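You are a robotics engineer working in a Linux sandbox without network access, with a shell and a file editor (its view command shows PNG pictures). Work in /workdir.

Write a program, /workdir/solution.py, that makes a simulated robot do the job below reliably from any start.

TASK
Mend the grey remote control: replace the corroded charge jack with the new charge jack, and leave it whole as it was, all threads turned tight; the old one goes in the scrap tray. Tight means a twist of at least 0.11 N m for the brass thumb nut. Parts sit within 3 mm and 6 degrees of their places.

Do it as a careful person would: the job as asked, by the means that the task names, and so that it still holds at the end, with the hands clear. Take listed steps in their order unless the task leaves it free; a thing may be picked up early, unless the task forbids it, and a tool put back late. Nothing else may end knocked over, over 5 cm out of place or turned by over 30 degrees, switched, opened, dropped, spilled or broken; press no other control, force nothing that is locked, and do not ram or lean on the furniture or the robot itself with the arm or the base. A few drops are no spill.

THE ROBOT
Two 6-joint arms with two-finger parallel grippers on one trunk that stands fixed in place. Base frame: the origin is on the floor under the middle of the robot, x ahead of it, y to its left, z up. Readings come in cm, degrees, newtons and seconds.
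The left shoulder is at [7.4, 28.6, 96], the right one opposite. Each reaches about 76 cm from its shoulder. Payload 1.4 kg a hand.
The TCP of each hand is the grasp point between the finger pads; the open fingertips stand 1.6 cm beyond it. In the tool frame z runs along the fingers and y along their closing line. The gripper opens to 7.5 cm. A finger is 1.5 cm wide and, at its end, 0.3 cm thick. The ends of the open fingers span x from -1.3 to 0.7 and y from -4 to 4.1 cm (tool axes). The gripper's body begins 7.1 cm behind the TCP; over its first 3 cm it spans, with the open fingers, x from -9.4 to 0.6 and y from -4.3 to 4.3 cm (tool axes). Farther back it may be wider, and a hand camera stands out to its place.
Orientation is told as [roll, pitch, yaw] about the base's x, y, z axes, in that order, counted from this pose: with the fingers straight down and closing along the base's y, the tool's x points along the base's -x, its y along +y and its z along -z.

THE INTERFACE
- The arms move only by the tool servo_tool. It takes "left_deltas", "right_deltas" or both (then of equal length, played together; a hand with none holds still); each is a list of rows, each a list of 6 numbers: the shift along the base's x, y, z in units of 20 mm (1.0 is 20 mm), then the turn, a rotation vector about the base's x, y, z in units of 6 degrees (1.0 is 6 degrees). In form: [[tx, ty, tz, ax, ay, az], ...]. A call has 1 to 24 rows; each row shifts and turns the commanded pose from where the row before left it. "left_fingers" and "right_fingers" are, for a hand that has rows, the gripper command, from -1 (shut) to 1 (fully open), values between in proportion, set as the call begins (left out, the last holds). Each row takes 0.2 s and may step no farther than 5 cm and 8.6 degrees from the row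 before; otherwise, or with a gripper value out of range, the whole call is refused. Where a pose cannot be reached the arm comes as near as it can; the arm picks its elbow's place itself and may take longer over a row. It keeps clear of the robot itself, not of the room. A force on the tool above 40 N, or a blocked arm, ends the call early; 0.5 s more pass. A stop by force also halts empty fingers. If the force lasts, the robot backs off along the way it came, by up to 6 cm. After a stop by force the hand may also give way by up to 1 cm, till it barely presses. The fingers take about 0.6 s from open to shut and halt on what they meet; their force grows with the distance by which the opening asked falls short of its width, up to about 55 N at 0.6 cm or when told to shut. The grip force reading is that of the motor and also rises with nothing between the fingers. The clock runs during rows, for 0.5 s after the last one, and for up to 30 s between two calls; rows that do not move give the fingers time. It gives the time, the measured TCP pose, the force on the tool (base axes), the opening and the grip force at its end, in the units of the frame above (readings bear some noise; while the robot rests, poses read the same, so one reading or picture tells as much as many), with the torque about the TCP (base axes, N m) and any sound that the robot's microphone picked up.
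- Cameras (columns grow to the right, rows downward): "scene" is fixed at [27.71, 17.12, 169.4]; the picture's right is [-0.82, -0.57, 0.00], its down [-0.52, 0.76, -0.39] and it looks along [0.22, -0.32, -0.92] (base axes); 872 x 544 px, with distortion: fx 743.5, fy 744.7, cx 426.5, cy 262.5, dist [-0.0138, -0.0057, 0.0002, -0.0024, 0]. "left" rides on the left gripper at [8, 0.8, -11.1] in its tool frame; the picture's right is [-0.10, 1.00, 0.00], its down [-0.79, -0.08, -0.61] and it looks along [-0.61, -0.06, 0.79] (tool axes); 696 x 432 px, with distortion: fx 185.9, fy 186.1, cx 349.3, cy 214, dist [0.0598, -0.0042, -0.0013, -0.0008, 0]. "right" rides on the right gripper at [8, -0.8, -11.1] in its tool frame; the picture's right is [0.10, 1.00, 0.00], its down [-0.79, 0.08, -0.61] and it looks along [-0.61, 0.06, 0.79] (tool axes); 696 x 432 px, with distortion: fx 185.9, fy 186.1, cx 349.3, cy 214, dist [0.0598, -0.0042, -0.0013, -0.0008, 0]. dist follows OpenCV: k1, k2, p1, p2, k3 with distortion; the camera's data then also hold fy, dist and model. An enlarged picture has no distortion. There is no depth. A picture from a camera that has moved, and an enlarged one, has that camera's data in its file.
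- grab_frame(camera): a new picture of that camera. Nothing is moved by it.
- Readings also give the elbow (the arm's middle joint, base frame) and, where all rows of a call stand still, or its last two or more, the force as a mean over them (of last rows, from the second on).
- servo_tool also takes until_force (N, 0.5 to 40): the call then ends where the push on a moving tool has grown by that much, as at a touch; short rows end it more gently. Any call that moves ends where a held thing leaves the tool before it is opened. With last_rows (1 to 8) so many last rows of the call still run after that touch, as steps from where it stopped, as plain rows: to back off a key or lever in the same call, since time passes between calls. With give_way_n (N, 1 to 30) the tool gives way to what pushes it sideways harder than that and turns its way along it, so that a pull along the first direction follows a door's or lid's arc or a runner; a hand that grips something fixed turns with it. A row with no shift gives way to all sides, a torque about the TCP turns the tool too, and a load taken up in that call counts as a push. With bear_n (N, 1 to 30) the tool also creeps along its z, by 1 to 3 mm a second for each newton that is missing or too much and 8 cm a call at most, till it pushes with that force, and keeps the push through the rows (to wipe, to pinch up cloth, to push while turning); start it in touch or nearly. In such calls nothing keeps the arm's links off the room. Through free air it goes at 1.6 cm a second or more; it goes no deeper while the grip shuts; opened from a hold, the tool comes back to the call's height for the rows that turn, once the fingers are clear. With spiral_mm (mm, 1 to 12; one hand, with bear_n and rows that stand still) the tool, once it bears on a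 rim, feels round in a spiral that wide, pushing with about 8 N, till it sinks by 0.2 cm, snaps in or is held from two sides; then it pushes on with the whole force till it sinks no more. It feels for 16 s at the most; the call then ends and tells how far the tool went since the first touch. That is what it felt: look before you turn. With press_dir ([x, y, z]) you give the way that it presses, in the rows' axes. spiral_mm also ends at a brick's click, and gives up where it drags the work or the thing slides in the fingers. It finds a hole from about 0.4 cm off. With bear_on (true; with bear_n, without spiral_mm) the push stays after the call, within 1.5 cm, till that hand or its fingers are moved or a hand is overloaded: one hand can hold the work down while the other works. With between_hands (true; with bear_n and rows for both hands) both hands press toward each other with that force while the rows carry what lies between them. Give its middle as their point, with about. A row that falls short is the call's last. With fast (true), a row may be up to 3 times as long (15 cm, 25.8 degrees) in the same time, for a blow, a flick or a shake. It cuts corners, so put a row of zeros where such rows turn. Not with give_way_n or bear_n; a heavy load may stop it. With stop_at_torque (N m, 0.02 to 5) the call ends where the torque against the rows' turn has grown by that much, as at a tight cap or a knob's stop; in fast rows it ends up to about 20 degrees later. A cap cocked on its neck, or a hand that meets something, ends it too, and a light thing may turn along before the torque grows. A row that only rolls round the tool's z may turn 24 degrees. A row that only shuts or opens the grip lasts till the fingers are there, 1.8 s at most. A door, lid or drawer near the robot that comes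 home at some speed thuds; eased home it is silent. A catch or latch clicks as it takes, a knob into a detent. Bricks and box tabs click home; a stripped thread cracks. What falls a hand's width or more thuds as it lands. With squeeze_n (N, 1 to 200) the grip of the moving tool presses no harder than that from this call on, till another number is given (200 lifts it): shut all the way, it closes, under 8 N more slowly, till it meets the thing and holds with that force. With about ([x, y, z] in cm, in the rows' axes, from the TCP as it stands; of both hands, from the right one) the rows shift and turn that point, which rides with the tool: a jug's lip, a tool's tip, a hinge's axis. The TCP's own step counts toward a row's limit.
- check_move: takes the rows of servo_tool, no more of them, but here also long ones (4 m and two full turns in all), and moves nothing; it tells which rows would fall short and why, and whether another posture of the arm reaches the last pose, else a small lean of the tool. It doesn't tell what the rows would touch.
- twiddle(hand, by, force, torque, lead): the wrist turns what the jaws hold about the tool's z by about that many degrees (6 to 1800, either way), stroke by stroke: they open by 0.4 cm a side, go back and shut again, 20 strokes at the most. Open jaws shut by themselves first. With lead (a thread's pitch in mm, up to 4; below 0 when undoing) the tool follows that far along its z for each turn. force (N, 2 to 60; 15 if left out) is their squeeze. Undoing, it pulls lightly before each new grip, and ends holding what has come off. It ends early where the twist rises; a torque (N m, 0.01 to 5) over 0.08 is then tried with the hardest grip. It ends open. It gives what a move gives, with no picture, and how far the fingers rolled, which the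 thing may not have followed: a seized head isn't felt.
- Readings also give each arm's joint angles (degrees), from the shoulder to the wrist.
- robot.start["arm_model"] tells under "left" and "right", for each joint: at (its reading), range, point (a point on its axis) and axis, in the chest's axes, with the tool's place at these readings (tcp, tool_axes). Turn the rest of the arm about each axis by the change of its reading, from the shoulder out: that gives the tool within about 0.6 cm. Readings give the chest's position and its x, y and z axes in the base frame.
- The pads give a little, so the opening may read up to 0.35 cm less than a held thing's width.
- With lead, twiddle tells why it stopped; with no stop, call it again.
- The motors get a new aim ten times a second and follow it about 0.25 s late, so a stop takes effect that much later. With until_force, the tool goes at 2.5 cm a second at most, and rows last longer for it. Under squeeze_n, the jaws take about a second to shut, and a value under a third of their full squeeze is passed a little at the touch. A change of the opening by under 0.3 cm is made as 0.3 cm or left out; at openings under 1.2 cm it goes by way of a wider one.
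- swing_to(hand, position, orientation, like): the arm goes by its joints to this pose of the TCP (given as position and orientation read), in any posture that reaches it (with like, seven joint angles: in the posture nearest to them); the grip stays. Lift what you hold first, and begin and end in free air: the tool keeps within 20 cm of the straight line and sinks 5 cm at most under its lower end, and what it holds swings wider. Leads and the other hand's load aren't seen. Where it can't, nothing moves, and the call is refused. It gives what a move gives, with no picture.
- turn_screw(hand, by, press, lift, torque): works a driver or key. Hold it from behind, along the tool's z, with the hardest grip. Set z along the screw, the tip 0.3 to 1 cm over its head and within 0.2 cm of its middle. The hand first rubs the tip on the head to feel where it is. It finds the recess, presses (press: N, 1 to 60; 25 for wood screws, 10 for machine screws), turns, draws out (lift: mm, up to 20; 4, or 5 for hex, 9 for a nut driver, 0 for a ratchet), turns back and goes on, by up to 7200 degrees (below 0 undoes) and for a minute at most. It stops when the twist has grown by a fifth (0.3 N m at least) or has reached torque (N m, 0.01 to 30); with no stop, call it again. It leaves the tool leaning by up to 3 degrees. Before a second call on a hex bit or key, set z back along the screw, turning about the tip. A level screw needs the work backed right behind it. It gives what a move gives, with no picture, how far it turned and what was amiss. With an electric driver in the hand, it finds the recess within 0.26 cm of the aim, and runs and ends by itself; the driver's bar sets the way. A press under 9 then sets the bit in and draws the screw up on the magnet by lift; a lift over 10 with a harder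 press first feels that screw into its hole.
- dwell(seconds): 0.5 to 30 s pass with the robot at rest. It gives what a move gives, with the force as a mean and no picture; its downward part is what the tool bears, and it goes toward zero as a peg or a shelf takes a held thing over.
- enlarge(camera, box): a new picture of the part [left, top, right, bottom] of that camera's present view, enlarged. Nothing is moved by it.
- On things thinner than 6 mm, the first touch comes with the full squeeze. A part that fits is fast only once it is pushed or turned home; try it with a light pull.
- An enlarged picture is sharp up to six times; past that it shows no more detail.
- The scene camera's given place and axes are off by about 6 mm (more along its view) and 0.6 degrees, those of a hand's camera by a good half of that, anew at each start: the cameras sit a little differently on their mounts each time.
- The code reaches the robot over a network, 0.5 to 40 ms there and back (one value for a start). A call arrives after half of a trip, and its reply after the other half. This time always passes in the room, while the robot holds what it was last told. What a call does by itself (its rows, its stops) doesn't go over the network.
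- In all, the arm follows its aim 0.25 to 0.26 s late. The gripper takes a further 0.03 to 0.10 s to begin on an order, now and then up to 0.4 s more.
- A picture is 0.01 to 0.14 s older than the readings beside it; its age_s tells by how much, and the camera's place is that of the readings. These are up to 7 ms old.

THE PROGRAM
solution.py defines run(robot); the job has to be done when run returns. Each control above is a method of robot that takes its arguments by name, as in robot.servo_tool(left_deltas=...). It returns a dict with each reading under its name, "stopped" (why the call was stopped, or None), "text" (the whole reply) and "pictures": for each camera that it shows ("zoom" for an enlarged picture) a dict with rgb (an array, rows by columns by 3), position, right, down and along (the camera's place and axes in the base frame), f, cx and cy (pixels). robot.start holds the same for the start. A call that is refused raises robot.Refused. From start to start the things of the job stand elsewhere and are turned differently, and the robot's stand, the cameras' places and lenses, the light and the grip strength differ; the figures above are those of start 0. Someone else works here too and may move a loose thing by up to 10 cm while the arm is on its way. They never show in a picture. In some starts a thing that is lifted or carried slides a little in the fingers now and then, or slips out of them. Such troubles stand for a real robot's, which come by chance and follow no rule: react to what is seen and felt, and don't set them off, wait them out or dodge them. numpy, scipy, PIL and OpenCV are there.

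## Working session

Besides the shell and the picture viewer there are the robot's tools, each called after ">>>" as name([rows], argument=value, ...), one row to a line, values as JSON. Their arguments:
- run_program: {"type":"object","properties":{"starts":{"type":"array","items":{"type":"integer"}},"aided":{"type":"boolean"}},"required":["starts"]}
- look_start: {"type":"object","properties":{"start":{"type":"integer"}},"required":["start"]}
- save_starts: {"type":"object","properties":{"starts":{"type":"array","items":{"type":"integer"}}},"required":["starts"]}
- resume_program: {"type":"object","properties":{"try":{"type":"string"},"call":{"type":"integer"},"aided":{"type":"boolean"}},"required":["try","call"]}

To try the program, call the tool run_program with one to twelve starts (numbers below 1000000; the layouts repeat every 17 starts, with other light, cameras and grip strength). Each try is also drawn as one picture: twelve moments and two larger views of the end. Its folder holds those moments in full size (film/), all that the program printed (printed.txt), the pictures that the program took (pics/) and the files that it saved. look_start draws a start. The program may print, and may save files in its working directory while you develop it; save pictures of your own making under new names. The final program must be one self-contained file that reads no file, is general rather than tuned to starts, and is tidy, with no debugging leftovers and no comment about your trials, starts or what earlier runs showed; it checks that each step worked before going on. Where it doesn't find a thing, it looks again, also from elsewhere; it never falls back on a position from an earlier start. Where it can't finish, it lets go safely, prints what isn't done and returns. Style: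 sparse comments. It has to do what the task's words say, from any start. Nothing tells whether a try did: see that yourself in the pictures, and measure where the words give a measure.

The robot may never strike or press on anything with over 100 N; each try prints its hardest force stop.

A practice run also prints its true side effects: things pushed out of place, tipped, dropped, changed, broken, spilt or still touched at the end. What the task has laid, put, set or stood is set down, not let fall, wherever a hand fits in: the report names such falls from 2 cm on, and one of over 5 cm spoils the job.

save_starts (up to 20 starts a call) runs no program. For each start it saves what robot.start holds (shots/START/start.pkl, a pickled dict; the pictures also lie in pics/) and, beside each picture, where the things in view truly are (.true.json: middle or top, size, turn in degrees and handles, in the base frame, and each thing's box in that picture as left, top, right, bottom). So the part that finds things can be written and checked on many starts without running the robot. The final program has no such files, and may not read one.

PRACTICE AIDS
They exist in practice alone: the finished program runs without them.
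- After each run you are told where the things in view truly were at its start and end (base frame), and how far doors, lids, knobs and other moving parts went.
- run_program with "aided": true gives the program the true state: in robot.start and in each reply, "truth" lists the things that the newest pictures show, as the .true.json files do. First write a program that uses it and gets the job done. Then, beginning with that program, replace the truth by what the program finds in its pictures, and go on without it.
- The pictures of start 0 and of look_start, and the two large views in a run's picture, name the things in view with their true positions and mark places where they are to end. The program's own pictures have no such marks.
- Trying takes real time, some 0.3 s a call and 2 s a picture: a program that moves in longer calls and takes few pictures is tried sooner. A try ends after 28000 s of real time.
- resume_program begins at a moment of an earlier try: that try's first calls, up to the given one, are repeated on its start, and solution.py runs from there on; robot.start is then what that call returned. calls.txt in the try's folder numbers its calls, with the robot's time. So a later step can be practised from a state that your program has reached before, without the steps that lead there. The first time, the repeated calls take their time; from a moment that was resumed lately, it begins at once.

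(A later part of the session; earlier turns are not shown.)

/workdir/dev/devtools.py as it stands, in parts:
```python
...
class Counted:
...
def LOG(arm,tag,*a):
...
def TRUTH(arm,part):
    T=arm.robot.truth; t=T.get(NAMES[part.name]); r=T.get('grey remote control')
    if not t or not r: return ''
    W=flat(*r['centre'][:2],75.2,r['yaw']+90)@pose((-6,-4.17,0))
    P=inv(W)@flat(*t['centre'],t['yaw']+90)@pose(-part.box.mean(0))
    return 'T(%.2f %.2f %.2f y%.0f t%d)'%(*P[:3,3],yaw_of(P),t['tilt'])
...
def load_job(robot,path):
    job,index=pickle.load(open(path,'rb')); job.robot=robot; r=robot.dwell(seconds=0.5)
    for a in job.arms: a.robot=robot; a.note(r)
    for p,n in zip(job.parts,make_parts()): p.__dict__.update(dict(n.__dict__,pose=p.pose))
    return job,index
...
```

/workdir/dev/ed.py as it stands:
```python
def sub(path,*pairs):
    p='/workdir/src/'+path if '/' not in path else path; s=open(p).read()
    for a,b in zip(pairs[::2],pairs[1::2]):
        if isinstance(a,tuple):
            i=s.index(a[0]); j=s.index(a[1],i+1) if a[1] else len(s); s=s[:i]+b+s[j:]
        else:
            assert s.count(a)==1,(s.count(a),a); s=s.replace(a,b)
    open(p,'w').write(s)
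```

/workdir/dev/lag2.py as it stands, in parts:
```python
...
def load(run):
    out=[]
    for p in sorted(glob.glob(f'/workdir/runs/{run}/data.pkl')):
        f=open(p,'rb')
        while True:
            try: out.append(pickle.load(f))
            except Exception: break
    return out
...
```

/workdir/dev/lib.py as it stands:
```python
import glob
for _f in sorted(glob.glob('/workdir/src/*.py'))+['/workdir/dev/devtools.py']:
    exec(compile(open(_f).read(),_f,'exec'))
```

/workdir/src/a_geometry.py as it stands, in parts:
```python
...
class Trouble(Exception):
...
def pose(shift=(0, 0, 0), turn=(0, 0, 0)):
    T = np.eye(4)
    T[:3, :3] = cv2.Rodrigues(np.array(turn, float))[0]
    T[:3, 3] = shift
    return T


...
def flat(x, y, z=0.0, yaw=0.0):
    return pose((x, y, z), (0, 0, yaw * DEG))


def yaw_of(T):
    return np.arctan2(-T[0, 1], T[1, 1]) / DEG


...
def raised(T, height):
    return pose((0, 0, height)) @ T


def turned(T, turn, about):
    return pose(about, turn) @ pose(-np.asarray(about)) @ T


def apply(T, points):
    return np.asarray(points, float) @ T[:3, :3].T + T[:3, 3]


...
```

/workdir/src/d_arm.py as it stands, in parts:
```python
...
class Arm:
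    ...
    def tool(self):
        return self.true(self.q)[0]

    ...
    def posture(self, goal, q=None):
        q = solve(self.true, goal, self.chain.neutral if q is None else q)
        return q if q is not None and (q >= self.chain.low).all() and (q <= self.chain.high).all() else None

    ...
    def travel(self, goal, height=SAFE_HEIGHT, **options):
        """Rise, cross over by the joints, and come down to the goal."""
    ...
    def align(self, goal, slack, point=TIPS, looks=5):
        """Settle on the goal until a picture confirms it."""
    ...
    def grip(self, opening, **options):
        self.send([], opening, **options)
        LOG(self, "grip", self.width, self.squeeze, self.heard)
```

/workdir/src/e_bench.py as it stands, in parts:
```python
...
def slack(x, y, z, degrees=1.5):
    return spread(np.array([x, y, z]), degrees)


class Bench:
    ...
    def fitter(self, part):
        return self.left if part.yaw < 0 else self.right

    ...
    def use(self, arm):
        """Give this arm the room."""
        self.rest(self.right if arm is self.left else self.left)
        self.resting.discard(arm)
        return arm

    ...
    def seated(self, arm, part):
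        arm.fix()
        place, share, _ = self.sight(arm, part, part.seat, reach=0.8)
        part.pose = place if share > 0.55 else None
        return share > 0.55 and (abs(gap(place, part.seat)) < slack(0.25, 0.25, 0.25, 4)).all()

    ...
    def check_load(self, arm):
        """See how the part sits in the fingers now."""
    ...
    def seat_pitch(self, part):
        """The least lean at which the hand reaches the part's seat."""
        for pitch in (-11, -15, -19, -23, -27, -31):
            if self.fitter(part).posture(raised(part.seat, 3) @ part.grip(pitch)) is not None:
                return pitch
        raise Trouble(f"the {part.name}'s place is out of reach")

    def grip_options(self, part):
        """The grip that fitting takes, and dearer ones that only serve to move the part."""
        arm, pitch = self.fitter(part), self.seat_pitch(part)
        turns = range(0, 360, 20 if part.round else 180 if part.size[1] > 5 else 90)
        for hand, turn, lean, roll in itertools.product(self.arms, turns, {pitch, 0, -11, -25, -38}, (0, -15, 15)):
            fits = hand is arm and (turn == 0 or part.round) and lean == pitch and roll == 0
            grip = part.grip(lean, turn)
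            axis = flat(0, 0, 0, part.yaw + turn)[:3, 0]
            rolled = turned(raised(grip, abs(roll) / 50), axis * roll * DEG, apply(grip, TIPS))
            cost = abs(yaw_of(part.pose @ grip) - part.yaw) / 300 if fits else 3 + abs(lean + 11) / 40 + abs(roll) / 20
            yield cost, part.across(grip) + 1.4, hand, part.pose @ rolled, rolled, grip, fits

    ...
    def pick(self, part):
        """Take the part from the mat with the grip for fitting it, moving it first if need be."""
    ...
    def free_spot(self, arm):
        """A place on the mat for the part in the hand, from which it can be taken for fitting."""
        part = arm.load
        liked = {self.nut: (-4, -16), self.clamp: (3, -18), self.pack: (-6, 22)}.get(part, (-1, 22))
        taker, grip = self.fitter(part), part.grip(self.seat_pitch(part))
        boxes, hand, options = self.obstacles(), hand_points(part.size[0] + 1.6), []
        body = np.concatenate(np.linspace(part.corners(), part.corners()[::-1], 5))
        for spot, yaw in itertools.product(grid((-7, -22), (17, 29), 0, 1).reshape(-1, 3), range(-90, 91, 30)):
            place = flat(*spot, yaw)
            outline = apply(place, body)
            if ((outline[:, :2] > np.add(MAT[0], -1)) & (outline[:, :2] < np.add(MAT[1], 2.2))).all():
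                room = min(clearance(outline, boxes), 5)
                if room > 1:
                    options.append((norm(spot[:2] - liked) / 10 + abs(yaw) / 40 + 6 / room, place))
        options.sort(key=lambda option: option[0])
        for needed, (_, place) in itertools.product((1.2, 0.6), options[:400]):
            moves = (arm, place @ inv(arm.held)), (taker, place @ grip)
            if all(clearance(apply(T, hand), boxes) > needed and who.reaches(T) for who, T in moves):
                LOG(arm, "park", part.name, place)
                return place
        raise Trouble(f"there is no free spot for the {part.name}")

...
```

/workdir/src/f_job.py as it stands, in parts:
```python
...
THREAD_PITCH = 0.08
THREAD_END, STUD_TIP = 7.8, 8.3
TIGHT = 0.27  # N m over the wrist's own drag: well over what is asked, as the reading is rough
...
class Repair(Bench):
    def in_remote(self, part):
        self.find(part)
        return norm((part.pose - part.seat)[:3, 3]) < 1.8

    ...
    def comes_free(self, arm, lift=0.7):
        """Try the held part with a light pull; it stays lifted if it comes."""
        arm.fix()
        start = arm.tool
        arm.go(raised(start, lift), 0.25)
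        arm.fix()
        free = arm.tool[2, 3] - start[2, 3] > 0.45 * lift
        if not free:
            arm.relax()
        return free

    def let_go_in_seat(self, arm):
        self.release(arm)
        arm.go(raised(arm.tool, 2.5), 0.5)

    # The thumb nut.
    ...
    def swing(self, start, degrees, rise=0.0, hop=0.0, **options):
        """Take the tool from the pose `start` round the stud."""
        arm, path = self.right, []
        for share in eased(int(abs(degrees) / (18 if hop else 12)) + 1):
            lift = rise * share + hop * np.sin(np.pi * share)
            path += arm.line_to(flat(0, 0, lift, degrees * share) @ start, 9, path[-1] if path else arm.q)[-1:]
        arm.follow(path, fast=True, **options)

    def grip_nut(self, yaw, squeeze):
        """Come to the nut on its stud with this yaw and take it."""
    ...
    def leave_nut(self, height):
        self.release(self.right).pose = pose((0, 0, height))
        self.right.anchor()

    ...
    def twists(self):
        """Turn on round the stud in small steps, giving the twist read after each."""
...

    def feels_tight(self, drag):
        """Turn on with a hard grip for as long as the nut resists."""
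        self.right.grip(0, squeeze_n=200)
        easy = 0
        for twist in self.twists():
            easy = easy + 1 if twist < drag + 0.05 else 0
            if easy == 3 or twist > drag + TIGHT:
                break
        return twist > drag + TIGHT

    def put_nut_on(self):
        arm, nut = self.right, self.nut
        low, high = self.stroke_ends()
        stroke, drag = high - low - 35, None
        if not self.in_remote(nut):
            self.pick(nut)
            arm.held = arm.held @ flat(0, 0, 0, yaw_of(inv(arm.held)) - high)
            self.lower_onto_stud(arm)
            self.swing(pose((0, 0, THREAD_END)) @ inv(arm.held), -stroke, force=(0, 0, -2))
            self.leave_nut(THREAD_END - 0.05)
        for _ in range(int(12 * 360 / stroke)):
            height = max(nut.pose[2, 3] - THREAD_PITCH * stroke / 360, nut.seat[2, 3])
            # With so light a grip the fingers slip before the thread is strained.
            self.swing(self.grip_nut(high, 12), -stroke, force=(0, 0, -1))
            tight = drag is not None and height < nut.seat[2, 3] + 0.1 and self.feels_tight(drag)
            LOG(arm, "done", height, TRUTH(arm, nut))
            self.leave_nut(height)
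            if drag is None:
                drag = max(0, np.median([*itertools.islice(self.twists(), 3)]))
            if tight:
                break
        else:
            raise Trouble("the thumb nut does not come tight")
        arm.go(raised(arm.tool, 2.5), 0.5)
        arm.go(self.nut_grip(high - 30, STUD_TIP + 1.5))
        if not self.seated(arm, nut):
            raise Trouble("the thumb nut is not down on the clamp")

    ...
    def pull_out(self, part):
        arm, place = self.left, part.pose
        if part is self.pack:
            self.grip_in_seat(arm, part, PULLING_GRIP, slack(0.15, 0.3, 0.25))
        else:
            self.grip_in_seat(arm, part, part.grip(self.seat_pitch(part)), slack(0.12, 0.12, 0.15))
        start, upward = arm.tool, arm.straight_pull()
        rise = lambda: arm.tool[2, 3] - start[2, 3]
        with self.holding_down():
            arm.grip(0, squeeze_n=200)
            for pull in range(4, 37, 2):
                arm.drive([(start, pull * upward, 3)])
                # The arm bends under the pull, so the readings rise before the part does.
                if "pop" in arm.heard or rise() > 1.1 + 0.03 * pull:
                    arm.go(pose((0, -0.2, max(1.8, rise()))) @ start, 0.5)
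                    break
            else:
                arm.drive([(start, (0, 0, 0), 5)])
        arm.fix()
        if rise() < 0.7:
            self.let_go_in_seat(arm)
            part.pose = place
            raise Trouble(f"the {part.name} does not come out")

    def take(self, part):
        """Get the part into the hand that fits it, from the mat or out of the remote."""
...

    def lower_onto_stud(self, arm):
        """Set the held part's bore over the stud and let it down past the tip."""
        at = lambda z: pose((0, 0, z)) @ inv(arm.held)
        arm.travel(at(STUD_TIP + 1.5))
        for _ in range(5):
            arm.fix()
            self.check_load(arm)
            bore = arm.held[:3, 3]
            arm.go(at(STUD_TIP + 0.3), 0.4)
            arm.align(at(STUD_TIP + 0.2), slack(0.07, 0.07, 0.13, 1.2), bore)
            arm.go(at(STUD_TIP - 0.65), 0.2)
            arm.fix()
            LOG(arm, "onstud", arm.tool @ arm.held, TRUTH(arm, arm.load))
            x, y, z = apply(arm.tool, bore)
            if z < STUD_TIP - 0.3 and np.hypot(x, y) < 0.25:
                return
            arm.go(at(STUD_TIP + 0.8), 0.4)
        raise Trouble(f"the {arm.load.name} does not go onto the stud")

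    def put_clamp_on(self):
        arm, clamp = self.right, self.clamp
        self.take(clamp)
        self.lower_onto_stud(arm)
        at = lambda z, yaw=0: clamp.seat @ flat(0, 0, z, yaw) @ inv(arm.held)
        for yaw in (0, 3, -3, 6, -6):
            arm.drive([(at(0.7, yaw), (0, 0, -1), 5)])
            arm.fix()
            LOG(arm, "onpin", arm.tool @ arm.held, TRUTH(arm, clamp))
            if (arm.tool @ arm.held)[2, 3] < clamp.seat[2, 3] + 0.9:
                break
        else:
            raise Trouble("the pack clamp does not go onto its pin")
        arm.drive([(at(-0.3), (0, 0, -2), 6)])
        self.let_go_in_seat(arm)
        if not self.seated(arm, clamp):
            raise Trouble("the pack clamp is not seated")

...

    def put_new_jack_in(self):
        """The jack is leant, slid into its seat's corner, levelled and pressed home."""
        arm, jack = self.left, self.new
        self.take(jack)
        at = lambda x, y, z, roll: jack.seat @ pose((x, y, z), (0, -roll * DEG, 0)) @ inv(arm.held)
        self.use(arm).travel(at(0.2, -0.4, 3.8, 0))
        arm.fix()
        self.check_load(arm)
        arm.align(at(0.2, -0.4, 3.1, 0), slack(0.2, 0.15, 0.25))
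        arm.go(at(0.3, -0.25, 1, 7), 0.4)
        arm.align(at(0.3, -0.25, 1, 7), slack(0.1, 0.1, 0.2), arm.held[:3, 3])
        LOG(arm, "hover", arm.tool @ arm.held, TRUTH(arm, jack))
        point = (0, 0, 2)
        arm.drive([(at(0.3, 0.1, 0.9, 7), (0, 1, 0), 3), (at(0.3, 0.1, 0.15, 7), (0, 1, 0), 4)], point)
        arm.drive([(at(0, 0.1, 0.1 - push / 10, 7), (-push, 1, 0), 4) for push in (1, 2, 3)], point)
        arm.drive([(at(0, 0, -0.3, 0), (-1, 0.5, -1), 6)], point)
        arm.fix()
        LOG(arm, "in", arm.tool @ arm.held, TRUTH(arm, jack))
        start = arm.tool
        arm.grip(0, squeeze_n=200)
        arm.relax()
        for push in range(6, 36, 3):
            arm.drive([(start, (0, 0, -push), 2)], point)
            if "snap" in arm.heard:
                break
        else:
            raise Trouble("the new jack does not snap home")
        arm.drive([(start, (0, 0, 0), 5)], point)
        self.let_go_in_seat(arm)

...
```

```bash
cd /workdir && cat > /tmp/e10.py <<'EOF'
import sys; sys.path.insert(0,'/workdir/dev')
from ed import sub
sub('f_job.py',
('    def feels_tight(','    def put_nut_on'),
'''    def resistance(self, drag):
        """Turn on with a hard grip for as long as the nut resists; gives the most twist that it took."""
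        self.right.grip(0, squeeze_n=200)
        felt = []
        for twist in self.twists():
            felt.append(twist - drag)
            if felt[-1] > TIGHT or len(felt) > 4 and max(felt[-4:]) < 0.07:
                break
        return max(felt)

''',
('        stroke, drag = high','        arm.go(raised(arm.tool, 2.5), 0.5)\n        arm.go(self.nut_grip'),
'''        stroke, drag, felt = high - low - 35, None, [0, 0]
        if not self.in_remote(nut):
            self.start_nut(high, stroke)
        for _ in range(int(12 * 360 / stroke)):
            height = max(nut.pose[2, 3] - THREAD_PITCH * stroke / 360, nut.seat[2, 3])
            # With so light a grip the fingers slip before the thread is strained.
            self.swing(self.grip_nut(high, 12), -stroke, force=(0, 0, -1))
            if drag is not None and height < nut.seat[2, 3] + 0.07:
                felt.append(self.resistance(drag))
            LOG(arm, "done", height, TRUTH(arm, nut))
            self.leave_nut(height)
            if drag is None:
                drag = max(0, np.median([*itertools.islice(self.twists(), 5)]))
            if felt[-1] > TIGHT or min(felt[-2:]) > 0.7 * TIGHT:
                break
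        else:
            raise Trouble("the thumb nut does not come tight")
''',
'''    def put_nut_on(self):''','''    def start_nut(self, yaw, stroke):
        """Set the nut on the stud and turn it till the thread holds it."""
        arm = self.right
        self.pick(self.nut)
        arm.held = arm.held @ flat(0, 0, 0, yaw_of(inv(arm.held)) - yaw)
        for _ in range(3):
            self.lower_onto_stud(arm, THREAD_END + 0.2)
            self.swing(pose((0, 0, THREAD_END)) @ inv(arm.held), -stroke - 30, force=(0, 0, -2))
            if not self.comes_free(arm):
                return self.leave_nut(THREAD_END - 0.05)
        raise Trouble("the thumb nut does not take the thread")

    def put_nut_on(self):''',
'''        if not free:
''','''        LOG(arm, "free", arm.tool[2, 3] - start[2, 3], lift)
        if not free:
''',
'''                    arm.go(pose((0, -0.2, max(1.8, rise()))) @ start, 0.5)
''','''                    if rise() < 1.6:
                        arm.go(pose((0, -0.2, 2)) @ start, 0.5)
''',
('    def lower_onto_stud(','    def put_clamp_on'),
'''    def lower_onto_stud(self, arm, height):
        """Set the held part's bore over the stud and work it down past the tip to this height."""
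        at = lambda z, x=0, y=0: pose((x, y, z)) @ inv(arm.held)
        self.use(arm).travel(at(STUD_TIP + 1.5))
        for _ in range(4):
            arm.fix()
            self.check_load(arm)
            bore = arm.held[:3, 3]
            arm.go(at(STUD_TIP + 0.3), 0.4)
            arm.align(at(STUD_TIP + 0.2), slack(0.08, 0.08, 0.15, 1.2), bore)
            arm.go(at(STUD_TIP - 0.7), 0.2)
            for _ in range(5):
                arm.fix()
                LOG(arm, "onstud", arm.tool @ arm.held, TRUTH(arm, arm.load))
                x, y, z = apply(arm.tool, bore)
                if z < height and np.hypot(x, y) < (0.11 if z > THREAD_END else 0.25):
                    return
                arm.go(at(z - 0.3, -0.4 * x, -0.4 * y), 0.2, force=(0, 0, -1))
            arm.go(at(STUD_TIP + 0.8), 0.4)
        raise Trouble(f"the {arm.load.name} does not go onto the stud")

''',
'''        self.lower_onto_stud(arm)
        at = lambda z, yaw=0''','''        self.lower_onto_stud(arm, STUD_TIP - 0.6)
        at = lambda z, yaw=0''',
('    def put_new_jack_in','        start = arm.tool\n        arm.grip(0, squeeze_n=200)'),
'''    def slide_into_seat(self, arm, jack):
        """The jack is leant and slid along the wall, till its low edge meets the side of its seat."""
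        at = lambda x, y, z, roll=0: jack.seat @ pose((x, y, z), (0, -roll * DEG, 0)) @ inv(arm.held)
        arm.go(at(0.3, -0.25, 1, 7), 0.4)
        arm.align(at(0.3, -0.25, 1, 7), slack(0.15, 0.15, 0.25, 2), arm.held[:3, 3], looks=3)
        LOG(arm, "hover", arm.tool @ arm.held, TRUTH(arm, jack))
        arm.go(at(0.3, 0.1, 0.9, 7), force=(0, 1, 0))
        arm.go(at(0.3, 0.05, 0.15, 7), 0.3, force=(0, 1, -1))
        side, level = 1, False
        for step in range(9):
            arm.fix()
            x, y, z = (arm.tool @ arm.held - jack.seat)[:3, 3]
            LOG(arm, "in", arm.tool @ arm.held, TRUTH(arm, jack))
            if level and z < 0.28 and abs(x) < 0.15:
                return True
            side = np.sign(x) if abs(x) > 0.1 else side
            level = step > 0 and not level and abs(x) < 0.1
            if level:
                arm.go(at(x, y + 0.05, z - 0.45), 0.2, force=(-0.5 * side, 1, -1))
            else:
                arm.go(at(-(0.05 + 0.03 * step) * side, max(y, 0) + 0.05, z - 0.1, 7 * side), 0.2, force=(0, 1, -2.5))
        arm.go(raised(arm.tool, 0.7), 0.4)
        return False

    def put_new_jack_in(self):
        arm, jack, point = self.left, self.new, (0, 0, 2)
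        self.take(jack)
        over = lambda z: jack.seat @ pose((0.2, -0.4, z)) @ inv(arm.held)
        self.use(arm).travel(over(3.8))
        arm.fix()
        self.check_load(arm)
        arm.go(over(3.1), 0.4)
        arm.align(over(3.1), slack(0.25, 0.2, 0.35, 3), arm.held[:3, 3], looks=3)
        if not any(self.slide_into_seat(arm, jack) for _ in range(3)):
            raise Trouble("the new jack does not go into its seat")
''')
sub('e_bench.py',
'''        for pitch in (-11, -15, -19, -23, -27, -31):
            if self.fitter(part).posture(raised(part.seat, 3) @ part.grip(pitch)) is not None:''',
'''        for height, pitch in [*itertools.product((4.2,), (-11, -15, -19)), *itertools.product((3,), (-19, -23, -27, -31))]:
            if self.fitter(part).posture(raised(part.seat, height) @ part.grip(pitch)) is not None:''',
'''            rolled = turned(raised(grip, abs(roll) / 50), axis * roll * DEG, apply(grip, TIPS))
''','''            tips = apply(grip, TIPS)
            rolled = turned(raised(grip, max(0, abs(roll) / 22 - tips[2])), axis * roll * DEG, tips)
''',
'''        return share > 0.55 and (abs(gap(place, part.seat)) < slack(0.25, 0.25, 0.25, 4)).all()''',
'''        return share > 0.55 and (abs(gap(place, raised(part.seat, -0.12))) < slack(0.3, 0.3, 0.37, 4)).all()''',
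'''{self.nut: (-4, -16), self.clamp: (3, -18),''','''{self.nut: (4, -15), self.clamp: (-4, -19),''')
EOF
python /tmp/e10.py; cat > solution.py <<'EOF'
import sys; sys.path.insert(0,'/workdir/dev')
from lib import *
def run(robot):
    robot=Counted(robot,248); job,_=load_job(robot,'/workdir/runs/041_start7/job248.pkl'); arm=job.left; jack=job.new
    job.take(jack)
    over = lambda z: jack.seat @ pose((0.2, -0.4, z)) @ inv(arm.held)
    job.use(arm).travel(over(3.8)); arm.fix(); job.check_load(arm); arm.go(over(3.1),.4); arm.align(over(3.1), slack(0.25, 0.2, 0.35, 3), arm.held[:3, 3], looks=3)
    for k in range(8):
        n=robot.n; r=job.slide_into_seat(arm,jack); print(r,robot.n-n,TRUTH(arm,jack))
        if r: arm.go(raised(arm.tool,.8),.4)
EOF
```

```text
(no output)
```

>>> resume_program(try="041_start7", call=248, aided=true)

```text
start 7: the program crashed; ended at 448 s after 26 calls; force stops 0; side effects: mend jack is still touched; picture: runs/043_start7/film.png
truly, at the start (base frame, cm): yellow battery pack middle [41.9, -12.1, 81.5], turned -90.0 degrees; red pack clamp middle [41.9, -18.3, 82.4], turned -90.0 degrees; new charge jack middle [44.1, -1.1, 75.9], turned 178.0 degrees; brass thumb nut middle [41.9, -20.4, 83.2], turned -90.0 degrees; corroded charge jack middle [41.9, -8.1, 79.2], turned -90.0 degrees; scrap tray top [52.0, 3.3, 75.6], turned -90.0 degrees; grey remote control middle [47.9, -16.2, 79.4], turned -90.0 degrees; repair board middle [47.5, -18.2, 76.2], turned -90.0 degrees; scrap tray middle [52.0, 3.3, 76.1], turned -90.0 degrees
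truly, at the end (base frame, cm): yellow battery pack middle [35.2, 3.4, 76.6], turned -90.0 degrees; red pack clamp middle [45.1, -36.3, 76.1], turned -90.0 degrees; new charge jack middle [42.2, 1.6, 78.0], turned -90.0 degrees; brass thumb nut middle [38.0, -36.3, 75.9], turned -12.0 degrees; corroded charge jack middle [52.0, 2.7, 76.3], turned -70.0 degrees; scrap tray top [52.0, 3.3, 75.6], turned -90.0 degrees; scrap tray middle [52.0, 3.3, 76.1], turned -90.0 degrees; grey remote control middle [47.8, -16.2, 79.4], turned -90.0 degrees; repair board middle [47.5, -18.2, 76.2], turned -90.0 degrees; red tape gun middle [67.4, 20.9, 76.9], turned 2.0 degrees; repair leaflet middle [75.4, -14.6, 87.3], turned -90.0 degrees; brown carton right bottom flap middle [55.3, 39.5, 74.4], turned to -0.0 degrees (shut 90.0, open 0.0); brown carton back bottom flap middle [54.9, 42.5, 75.1], turned to 0.0 degrees (shut 90.0, open 0.0)
truly, parts that move: brown carton right bottom flap turns from 90 (shut) to 0 (open) degrees: -0 at the start, -0 to -0 on the way, -0 at the end; brown carton back bottom flap turns from 90 (shut) to 0 (open) degrees: 0 at the start, 0 to 0 on the way, 0 at the end; brown carton front bottom flap turns from 90 (shut) to 0 (open) degrees: 0 at the start, 0 to 0 on the way, 0 at the end; brown carton left bottom flap turns from 90 (shut) to 0 (open) degrees: 0 at the start, 0 to 0 on the way, 0 at the end; brown carton back wall turns from 90 (shut) to 0 (open) degrees: 178 at the start, 178 to 178 on the way, 178 at the end; brown carton right wall turns from 90 (shut) to 0 (open) degrees: 2 at the start, 2 to 2 on the way, 2 at the end; brown carton left wall turns from 90 (shut) to 0 (open) degrees: 2 at the start, 2 to 2 on the way, 2 at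 the end; brown carton right top flap turns from 90 (shut) to 0 (open) degrees: -0 at the start, -0 to -0 on the way, -0 at the end
Traceback (most recent call last):
  File "solution.py", line 5, in run
    job.take(jack)
    ~~~~~~~~^^^^^^
  File "/workdir/src/f_job.py", line 215, in take
    self.pick(part)
    ~~~~~~~~~^^^^^^
  File "/workdir/src/e_bench.py", line 240, in pick
    self.park(hand)
    ~~~~~~~~~^^^^^^
  File "/workdir/src/e_bench.py", line 283, in park
    self.set_down(self.use(arm), self.free_spot(arm) @ inv(arm.held))
    ~~~~~~~~~~~~~^^^^^^^^^^^^^^^^^^^^^^^^^^^^^^^^^^^^^^^^^^^^^^^^^^^^
  File "/workdir/src/e_bench.py", line 248, in set_down
    arm.align(raised(goal, 2), slack(0.3, 0.3, 0.4, 2), looks=1)
    ~~~~~~~~~^^^^^^^^^^^^^^^^^^^^^^^^^^^^^^^^^^^^^^^^^^^^^^^^^^^
  File "/workdir/src/d_arm.py", line 367, in align
    self.fix()
    ~~~~~~~~^^
  File "/workdir/src/d_arm.py", line 162, in fix
    for _ in range(3 if wide_search else share < 0.65):
             ~~~~~^^^^^^^^^^^^^^^^^^^^^^^^^^^^^^^^^^^^
TypeError: 'numpy.bool' object cannot be interpreted as an integer
```

```bash
cd /workdir && wc -l src/*.py && cat src/a_geometry.py src/b_models.py
```

```text
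   87 src/a_geometry.py
  160 src/b_models.py
  167 src/c_vision.py
  377 src/d_arm.py
  283 src/e_bench.py
  427 src/f_job.py
 1501 total
"""Replace the charge jack of the grey remote control.

Lengths are in cm. The work frame has its origin on the mat under the clamp's stud, with y
along the battery pack and z up. The arms' readings are too coarse for the fits, so each hand
camera finds its own pose from the remote's edges and the hands are steered by that.
"""
import contextlib
import itertools

import cv2
import numpy as np
from scipy.ndimage import gaussian_filter1d
from scipy.spatial.transform import Rotation
from scipy.special import log_ndtr

DEG = np.pi / 180
FINGERS_DOWN = np.diag([-1.0, 1.0, -1.0, 1.0])
TIPS = np.array([0, 0, 1.6])
inv = np.linalg.inv
norm = np.linalg.norm


class Trouble(Exception):
    pass


# ---------------------------------------------------------------- poses

def pose(shift=(0, 0, 0), turn=(0, 0, 0)):
    T = np.eye(4)
    T[:3, :3] = cv2.Rodrigues(np.array(turn, float))[0]
    T[:3, 3] = shift
    return T


def frame(place, axes):
    return pose(place, Rotation.from_matrix(np.transpose(axes)).as_rotvec())


def turn_of(T):
    return Rotation.from_matrix(T[:3, :3]).as_rotvec()


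def flat(x, y, z=0.0, yaw=0.0):
    return pose((x, y, z), (0, 0, yaw * DEG))


def yaw_of(T):
    return np.arctan2(-T[0, 1], T[1, 1]) / DEG


def hand_at(x, y, z, yaw, pitch=0.0):
    """Tool pose with the fingertips at x, y, z; pitch below 0 leans the wrist toward the camera."""
    return flat(x, y, z, yaw) @ pose(turn=(0, pitch * DEG, 0)) @ FINGERS_DOWN @ pose(-TIPS)


def raised(T, height):
    return pose((0, 0, height)) @ T


def turned(T, turn, about):
    return pose(about, turn) @ pose(-np.asarray(about)) @ T


def apply(T, points):
    return np.asarray(points, float) @ T[:3, :3].T + T[:3, 3]


def gap(T, goal):
    """Shift and turn that take T to goal, in the outer frame's axes."""
    return np.r_[goal[:3, 3] - T[:3, 3], turn_of(goal @ inv(T))]


def advanced(T, step):
    moved = pose(turn=step[3:]) @ T
    moved[:3, 3] = T[:3, 3] + step[:3]
    return moved


def spread(shift, degrees):
    return np.r_[np.ones(3) * shift, np.ones(3) * degrees * DEG]


def corners(low, high):
    return np.array(list(itertools.product(*zip(low, high))), float)


# ---------------------------------------------------------------- shapes
# An edge sample holds: point, tangent, normal of the face it bounds, normal of a neighbouring
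# face that must be turned away for it to show, and the colour mix that rises into the face.

LIGHT, DARK, GREEN = (0.33, 0.34, 0.33), (-0.33, -0.34, -0.33), (-1, 2.2, -1.5)
WARM, RED, YELLOW, GOLD, WHITE = (1, 0, -0.5), (1, -1, 0), (0.5, 0.5, -1), (1, 0.3, -0.5), (0, 0, 1)
UP, DOWN, ANY = (0, 0, 1), (0, 0, -1), (0, 0, 0)


def line(a, b, colour, face=UP, away=ANY, step=0.15, margin=0.1):
    a, b = np.array(a, float), np.array(b, float)
    length = norm(b - a)
    along = (b - a) / length
    places = np.linspace(margin, length - margin, max(2, int((length - 2 * margin) / step)))
    return np.array([[a + s * along, along, face, away, colour] for s in places])


def patch(x0, x1, y0, y1, z, colour, **spacing):
    ring = [(x0, y0, z), (x1, y0, z), (x1, y1, z), (x0, y1, z)]
    return np.concatenate([line(ring[i - 1], ring[i], colour, **spacing) for i in range(4)])


def prism(ring, z0, z1, colour, **spacing):
    """The outline of an upright convex body."""
    low, high = (np.c_[ring, np.full(len(ring), z)] for z in (z0, z1))
    sides = np.cross(np.roll(low, -1, 0) - low, UP)
    sides /= norm(sides, axis=1, keepdims=True)
    runs = []
    for i in range(len(ring)):
        for a, b, left, right in ((high[i - 1], high[i], UP, sides[i - 1]),
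                                  (low[i - 1], low[i], sides[i - 1], DOWN),
                                  (low[i], high[i], sides[i - 1], sides[i])):
            runs += [line(a, b, colour, left, right, **spacing), line(b, a, colour, right, left, **spacing)]
    return np.concatenate(runs)


def block(low, high, colour, **spacing):
    (x0, y0, z0), (x1, y1, z1) = low, high
    return prism([(x0, y0), (x1, y0), (x1, y1), (x0, y1)], z0, z1, colour, **spacing)


def circle(radius, count):
    angles = np.arange(count) * 2 * np.pi / count
    return radius * np.c_[np.cos(angles), np.sin(angles)]


def disc(x, y, z, radius, colour, count=12):
    return np.array([[(x + radius * c, y + radius * s, z), (-s, c, 0), UP, ANY, colour]
                     for c, s in circle(1, count)])


def carried(T, edges):
    out = edges.copy()
    out[:, :4] = edges[:, :4] @ T[:3, :3].T
    out[:, 0] += T[:3, 3]
    return out


REMOTE_EDGES = np.concatenate([
    patch(-2.37, 12.53, -5.018, 13.369, 6.057, DARK, step=0.3, margin=1.0),
    block((2.31, 1.095, 6.73), (11.65, 7.165, 6.87), WARM, step=0.3, margin=0.05),
    patch(4.082, 6.483, 5.858, 6.765, 6.9, LIGHT),
    patch(4.065, 6.292, 5.262, 5.698, 6.9, LIGHT),
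    patch(7.92, 8.477, 8.432, 10.886, 5.47, LIGHT, step=0.2),
    patch(5.139, 5.671, 8.39, 10.743, 5.47, LIGHT, step=0.2),
    patch(7.922, 8.472, -2.639, -0.165, 5.47, LIGHT, step=0.2),
    patch(5.127, 5.671, -2.691, -0.308, 5.47, LIGHT, step=0.2)])

# One finger's outline as its camera sees it; y is counted from the pad.
FINGER = np.array([(-2.305, 0.025, -0.53), (-0.535, 0, 1.487), (0.503, 0.021, 1.578),
                   (0.6, 0.267, 1.6), (0.608, 0.763, -1.214), (0.65, 1.888, -3.966),
                   (0.7, 3.4, -7.3), (-9.4, 0.1, -7.3)])


def finger_outlines(width):
    return [(FINGER + (0, width / 2, 0)) * (1, side, 1) for side in (1, -1)]


def finger_edges(width):
    plus, minus = finger_outlines(width)
    runs = [*zip(plus[1:6], plus[:5]), *zip(minus[:5], minus[1:6])]
    return np.concatenate([line(a, b, DARK, (0.6, 0, -0.8), step=min(0.12, norm(b - a) / 15),
                                margin=max(0.08, 0.15 * norm(b - a))) for a, b in runs])


def hand_points(width):
    """Points on the outside of the hand and its camera."""
    runs = [(outline[i - 1], outline[i]) for outline in finger_outlines(width) for i in range(len(FINGER))]
    for box in (((-9.4, -4.8, -12), (0.7, 4.8, -7.1)), ((0, -2.5, -14), (10, 2.5, -9.3))):
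        runs += [(a, b) for a, b in itertools.combinations(corners(*box), 2) if (a != b).sum() == 1]
    return np.concatenate([np.linspace(a, b, int(norm(b - a) / 0.6) + 2) for a, b in runs])


def clearance(points, boxes):
    least = np.inf
    for place, low, high in boxes:
        local = apply(inv(place), points)
        outside = np.maximum(np.subtract(low, local), local - high)
        least = min(least, (norm(np.maximum(outside, 0), axis=1) + np.minimum(outside.max(1), 0)).min())
    return least


BENCH_HEIGHT = 75.2
MAT = (-9.4, -26.6), (20.6, 30.9)
REMOTE_BOXES = [(np.eye(4), *box) for box in (
    ((-2.65, -5.3, 0), (12.8, 13.65, 6.1)), ((1.9, -4, 6), (12, 12.3, 7.2)), ((2.3, 1, 7), (11.7, 7.2, 8.2)),
    ((12.8, -4, 1), (14.7, 12.5, 6)), ((-0.3, -0.3, 6), (0.3, 0.3, 8.3)),
    *(((x, y, 0), (x + 3, y + 3, 3.3)) for x in (-3.6, 10.75) for y in (-6.25, 11.6)))]
KEEP_OUT = [(np.eye(4), *box) for box in (
    ((23, -60, 0), (60, 60, 35)), ((6, 37.5, 0), (60, 60, 5)), ((8, -60, 0), (60, -30, 7)))]


class Part:
    """A loose thing. Its frame lies on its underside, turned like the work frame when it is seated."""

    def __init__(self, name, box, edges, seat=None, hold=(0, 0.35), yaw=90, weight=0.0, round_=False):
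        self.name, self.box, self.edges, self.hold, self.yaw = name, np.array(box), edges, hold, yaw
        self.weight, self.round = weight, round_
        self.size = self.box[1] - self.box[0]
        self.seat = None if seat is None else pose(seat)
        self.pose = None

    def corners(self, margin=0.0):
        return corners(self.box[0] - margin, self.box[1] + margin)

    def across(self, grip):
        return self.size[0] if self.round else round(abs(grip[:3, 1]) @ self.size, 2)

    def grip(self, pitch=-11, turn=0):
        """The tool's pose in the part's frame."""
        y, z = self.hold
        if "jack" in self.name:  # the leaning fingers must pass the case's end wall
            y = min(0, 0.27 + 2.2 * np.tan(pitch * DEG)) * (turn == 0)
        return hand_at(0, y, z + 0.6 * abs(np.sin(pitch * DEG)), self.yaw + turn, pitch)


def make_parts():
    nut = [prism(circle(0.88, 20), 0.03, 1.37, YELLOW, margin=0.07),
           disc(0, 0, 1.4, 0.86, ANY, 20), disc(0, 0, 1.4, 0.31, DARK)]
    base = block((-0.9, -2.8, 0), (0.9, 2.75, 1), RED, margin=0.3)
    tongue = block((-0.9, 2.35, 1.4), (0.9, 7, 1.75), RED, margin=0.2)
    clamp = [base[base[:, 0, 1] < 1.8], tongue[tongue[:, 0, 1] > 3],
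             disc(0, -2, 1, 0.25, (-1, 0, 0)), disc(0, 0, 1, 0.3, (-1, 0, 0))]
    pack = [block((-1.38, -4.95, 0.05), (1.38, 4.95, 2.71), YELLOW, step=0.3, margin=0.5),
            patch(-0.807, 0.807, 0.52, 4.54, 2.81, WHITE, step=0.2)]
    jack_box, jack_seat = ((-0.75, -1.1, 0), (0.75, 1.1, 1.4)), (0, 12.25, 3.3)
    jack = lambda colour, step: block((-0.72, -1.075, 0), (0.72, 1.075, 1.33), colour, step=step, margin=0.2)
    marks = [patch(-0.645, 0.645, 0.63, 0.972, 1.4, LIGHT),
             *(patch(x - 0.1, x + 0.1, -0.975, -0.315, 1.4, GOLD, margin=0.06) for x in (-0.45, 0, 0.45))]
    return (Part("thumb nut", ((-0.9, -0.9, 0), (0.9, 0.9, 1.4)),
                 np.concatenate(nut), (0, 0, 7.3), round_=True),
            Part("pack clamp", ((-0.9, -2.8, 0), (0.9, 7, 1.75)), np.concatenate(clamp), (0, 0, 6.3), (0.8, 0.35)),
            Part("battery pack", ((-1.4, -5, 0), (1.4, 5, 2.8)), np.concatenate(pack), (0, 8.3, 4.9), (0, 1.3),
                 -90, weight=2.0),
            Part("corroded jack", jack_box, jack(GREEN, 0.1), jack_seat, (0, 0.6), -90),
            Part("new jack", jack_box, np.concatenate([jack(DARK, 0.25), *marks]), jack_seat, (0, 0.6), -90),
            Part("scrap tray", ((-3.5, -4.5, 0), (3.5, 4.5, 1.8)),
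                 block((-3.45, -4.45, 0.1), (3.45, 4.45, 1.8), WARM, step=0.3, margin=0.9)))
```

```bash
cd /workdir && cat src/c_vision.py
```

```text
# ---------------------------------------------------------------- vision

class Shot:
    """A picture; points are given to it in the camera's frame."""

    def __init__(self, picture):
        self.rgb = np.asarray(picture["rgb"], np.float32)
        self.f = picture["f"]
        self.centre = np.array([picture["cx"], picture["cy"]])
        self.k1, self.k2 = picture.get("dist", (0, 0))[:2]
        self.given = frame(picture["position"], [picture[k] for k in ("right", "down", "along")])
        self.size = np.array(self.rgb.shape[1::-1])
        self.clear = np.ones(self.rgb.shape[:2], np.uint8)

    def pixels(self, points):
        ray = points[..., :2] / np.maximum(points[..., 2:], 0.05)
        r2 = np.minimum((ray ** 2).sum(-1, keepdims=True), 6)
        return self.f * ray * (1 + self.k1 * r2 + self.k2 * r2 ** 2) + self.centre

    def hide(self, points, hull=True, border=2):
        outline = np.clip(self.pixels(points), -9000, 9000).round().astype(np.int32)
        outline = cv2.convexHull(outline) if hull else outline
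        cv2.fillPoly(self.clear, [outline], 0)
        cv2.polylines(self.clear, [outline], True, 0, 2 * border)

    def shows(self, uv):
        inside = ((uv > 3) & (uv < self.size - 4)).all(-1)
        at = np.where(inside[..., None], uv, 0).round().astype(int)
        return inside & (self.clear[at[..., 1], at[..., 0]] > 0)

    @staticmethod
    def facing(edges):
        return ((edges[:, 2] * edges[:, 0]).sum(1) < 0) & ((edges[:, 3] * edges[:, 0]).sum(1) >= 0)

    def share_shown(self, edges):
        return self.visible(edges)[0].sum() / self.facing(edges).sum()

    def visible(self, edges):
        """The samples that should show, with their pixels and inward normals."""
        uv = self.pixels(edges[:, 0])
        keep = self.facing(edges) & self.shows(uv) & (edges[:, 0, 2] > 1)
        along = self.pixels(edges[keep, 0] + 0.01 * edges[keep, 1]) - uv[keep]
        along /= norm(along, axis=1, keepdims=True) + 1e-12
        return keep, uv[keep], along[:, ::-1] * (1, -1)

    def offsets(self, uv, normals, colours, reach):
        """Distance along each normal to the nearest strong edge of the right colour."""
        s = np.arange(-reach - 2, reach + 2.01, 0.5)
        profile = 0
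        for aside in (-1, 0, 1):
            start = uv + aside * normals[:, ::-1] * (1, -1)
            at = (start[:, None] + normals[:, None] * s[:, None]).astype(np.float32)
            profile = profile + cv2.remap(self.rgb, at[..., 0], at[..., 1], cv2.INTER_LINEAR,
                                          borderMode=cv2.BORDER_REPLICATE) / 3
        change = 2 * gaussian_filter1d(profile, 1.6, axis=1, order=1, mode="nearest")
        slope = np.where(colours.any(1)[:, None], np.einsum("nsc,nc->ns", change, colours), norm(change, axis=2) / 2)
        middle = slope[:, 1:-1]
        peak = (middle >= slope[:, :-2]) & (middle > slope[:, 2:]) & (abs(s[1:-1]) <= reach)
        score = np.where(peak, middle, 0) * np.exp(-0.5 * (s[1:-1] / reach) ** 2)
        rows, k = np.arange(len(uv)), score.argmax(1) + 1
        a, b, c = slope[rows, k - 1], slope[rows, k], slope[rows, k + 1]
        found = score.max(1) > 2.5
        return np.where(found, s[k] + 0.25 * (a - c) / np.minimum(a - 2 * b + c, -1e-6), 0), found

    def best_shifts(self, guesses, radius, coarse):
        """For each set of edge samples: how well it matches at best, and that shift in pixels."""
        small = cv2.GaussianBlur(np.sqrt(self.rgb + 10), (0, 0), 0.9 * coarse)[::coarse, ::coarse]
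        r = int(np.ceil(radius / coarse))
        slopes = np.pad(np.array(np.gradient(small, axis=(1, 0))), ((0, 0), (r, r + 1), (r, r + 1), (0, 0)))
        fields = {}
        for edges in guesses:
            keep, uv, normals = self.visible(edges)
            total = np.zeros((2 * r + 1, 2 * r + 1), np.float32)
            for (u, v), n, colour in zip((uv / coarse).round().astype(int), normals.astype(np.float32),
                                         map(tuple, edges[keep, 4])):
                if colour not in fields:
                    field = slopes @ np.float32(colour)
                    fields[colour] = field / (norm(field, axis=0) + 0.25)
                window = fields[colour][:, v:v + 2 * r + 1, u:u + 2 * r + 1]
                total += np.maximum(n[0] * window[0] + n[1] * window[1], 0) ** 2
            place = np.unravel_index(total.argmax(), total.shape)
            yield total.max() / (len(uv) + 10), (np.array(place[::-1]) - r) * float(coarse)

    def fit(self, view, edges, doubt, shift, coarse):
        """Pull an edge model with the pose `view` onto the picture, starting `shift` pixels aside."""
        D, matched = np.eye(4), None
        for reach in [0, *(coarse * np.array([4, 3, 3, 2.5, 2, 1.5, 1, 1, 0.75]))]:
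            T = view @ D
            seen = carried(T, edges)
            keep, uv, normals = self.visible(seen)
            if keep.sum() < 8:
                return D, 0.0, 0
            if reach:
                offset, found = self.offsets(uv, normals, seen[keep, 4], reach)
                weight = found / (1 + (offset / max(0.3 * coarse, reach / 3)) ** 2) ** 2
                matched = found & (abs(offset) < coarse / 2)
            else:
                offset, weight = normals @ shift, np.ones(len(uv))
            points = seen[keep, 0]
            pull = np.c_[normals, -(normals * points[:, :2]).sum(1) / points[:, 2]]
            pull = (pull * self.f / points[:, 2:]) @ T[:3, :3]
            J = np.c_[pull, np.cross(edges[keep, 0], pull)]
            weight = weight * (2 / coarse) ** 2
            step = np.linalg.solve(J.T @ (J * weight[:, None]) + np.diag(doubt ** -2.0),
                                   J.T @ (weight * offset) - gap(np.eye(4), D) / doubt ** 2)
            D = D @ pose(step[:3], step[3:])
        return D, matched.mean(), matched.sum()

    def match(self, view, edges, doubt, radius, guesses=(np.eye(4),), coarse=2):
        """Correct the pose `view` of an edge model; doubt is its uncertainty in its own axes.

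        Gives the correction, the share of the visible samples that match, and their number.
        """
        thinned = edges[::1 + self.visible(carried(view, edges))[0].sum() // 200]
        starts = zip(self.best_shifts([carried(view @ g, thinned) for g in guesses], radius, coarse), guesses)
        fits = []
        for (_, shift), guess in sorted(starts, key=lambda start: -start[0][0])[:4]:
            D, share, count = self.fit(view @ guess, edges, doubt, shift, coarse)
            fits.append((guess @ D, share, count))
        return max(fits, key=lambda found: found[1] * found[2] / (found[2] + 10))

    def colours(self, points):
        """The colours at these points, and whether each of them shows."""
        uv = self.pixels(points).astype(np.float32)
        smooth = cv2.GaussianBlur(self.rgb, (0, 0), 0.8)
        return cv2.remap(smooth, uv[..., 0], uv[..., 1], cv2.INTER_LINEAR), self.shows(uv) & (points[..., 2] > 1)


def grid(low, high, z, step):
    x, y = np.meshgrid(*(np.arange(a, b, step) for a, b in zip(low, high)))
    return np.dstack([x, y, np.full(x.shape, z)])


def blobs(mask, places, thin=3):
    """The places of each connected patch of a mask."""
    mask = cv2.morphologyEx(mask.astype(np.uint8), cv2.MORPH_OPEN, np.ones((thin, thin), np.uint8))
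    count, labels = cv2.connectedComponents(mask)
    return [places[labels == label] for label in range(1, count)]


def tints(rgb):
    """How much redder than green, and how much greener than blue, whatever the brightness."""
    logs = np.log(rgb + 8)
    return logs[..., 0] - logs[..., 1], logs[..., 1] - logs[..., 2]


def spot_remote(shot, height):
    """The work frame that best explains a red clamp, a yellow pack and a dark case on the blue mat."""
    step, half = 0.35, 17.5
    places = grid((5, -55), (85, 55), height + 7, step)
    rgb, shown = shot.colours(apply(inv(shot.given), places))
    (redder, greener), light = tints(rgb), rgb.max(-1) / np.percentile(shot.rgb.max(-1), 80)
    signs = [(redder > 0.3) & (greener < 0.45 * redder) & (light > 0.3),
             (greener > 0.5) & (redder < 0.45 * greener) & (light > 0.3),
             (redder + greener < -0.15) & (light > 0.25), light < 0.5]
    middle, best = pose((5.1, 4.2, 0)), (-np.inf, None)
    for yaw in range(-180, 180, 4):
        local = apply(middle @ flat(0, 0, 0, -yaw), grid((-half, -half), (half, half), 0, step))
        within = lambda x, y, dx, dy: (abs(local[..., :2] - (x, y)) < (dx, dy)).all(-1) * np.float32(1)
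        areas = (within(0, 2.1, 0.9, 4.9), within(0, 8.3, 1.4, 5),
                 within(5.1, 4.2, 12, 14) - within(5.1, 4.2, 8.5, 10.5), within(7.2, 4.2, 5.2, 9))
        score = np.prod([cv2.matchTemplate(np.float32(np.where(shown, sign, 0.1)), area / area.sum(), cv2.TM_CCORR)
                         + 0.02 for sign, area in zip(signs, areas)], axis=0)
        v, u = np.unravel_index(score.argmax(), score.shape)
        if score.max() ** 0.25 > best[0]:
            best = (score.max() ** 0.25, flat(*(places[v, u, :2] + half), height, yaw) @ inv(middle))
    return best
```

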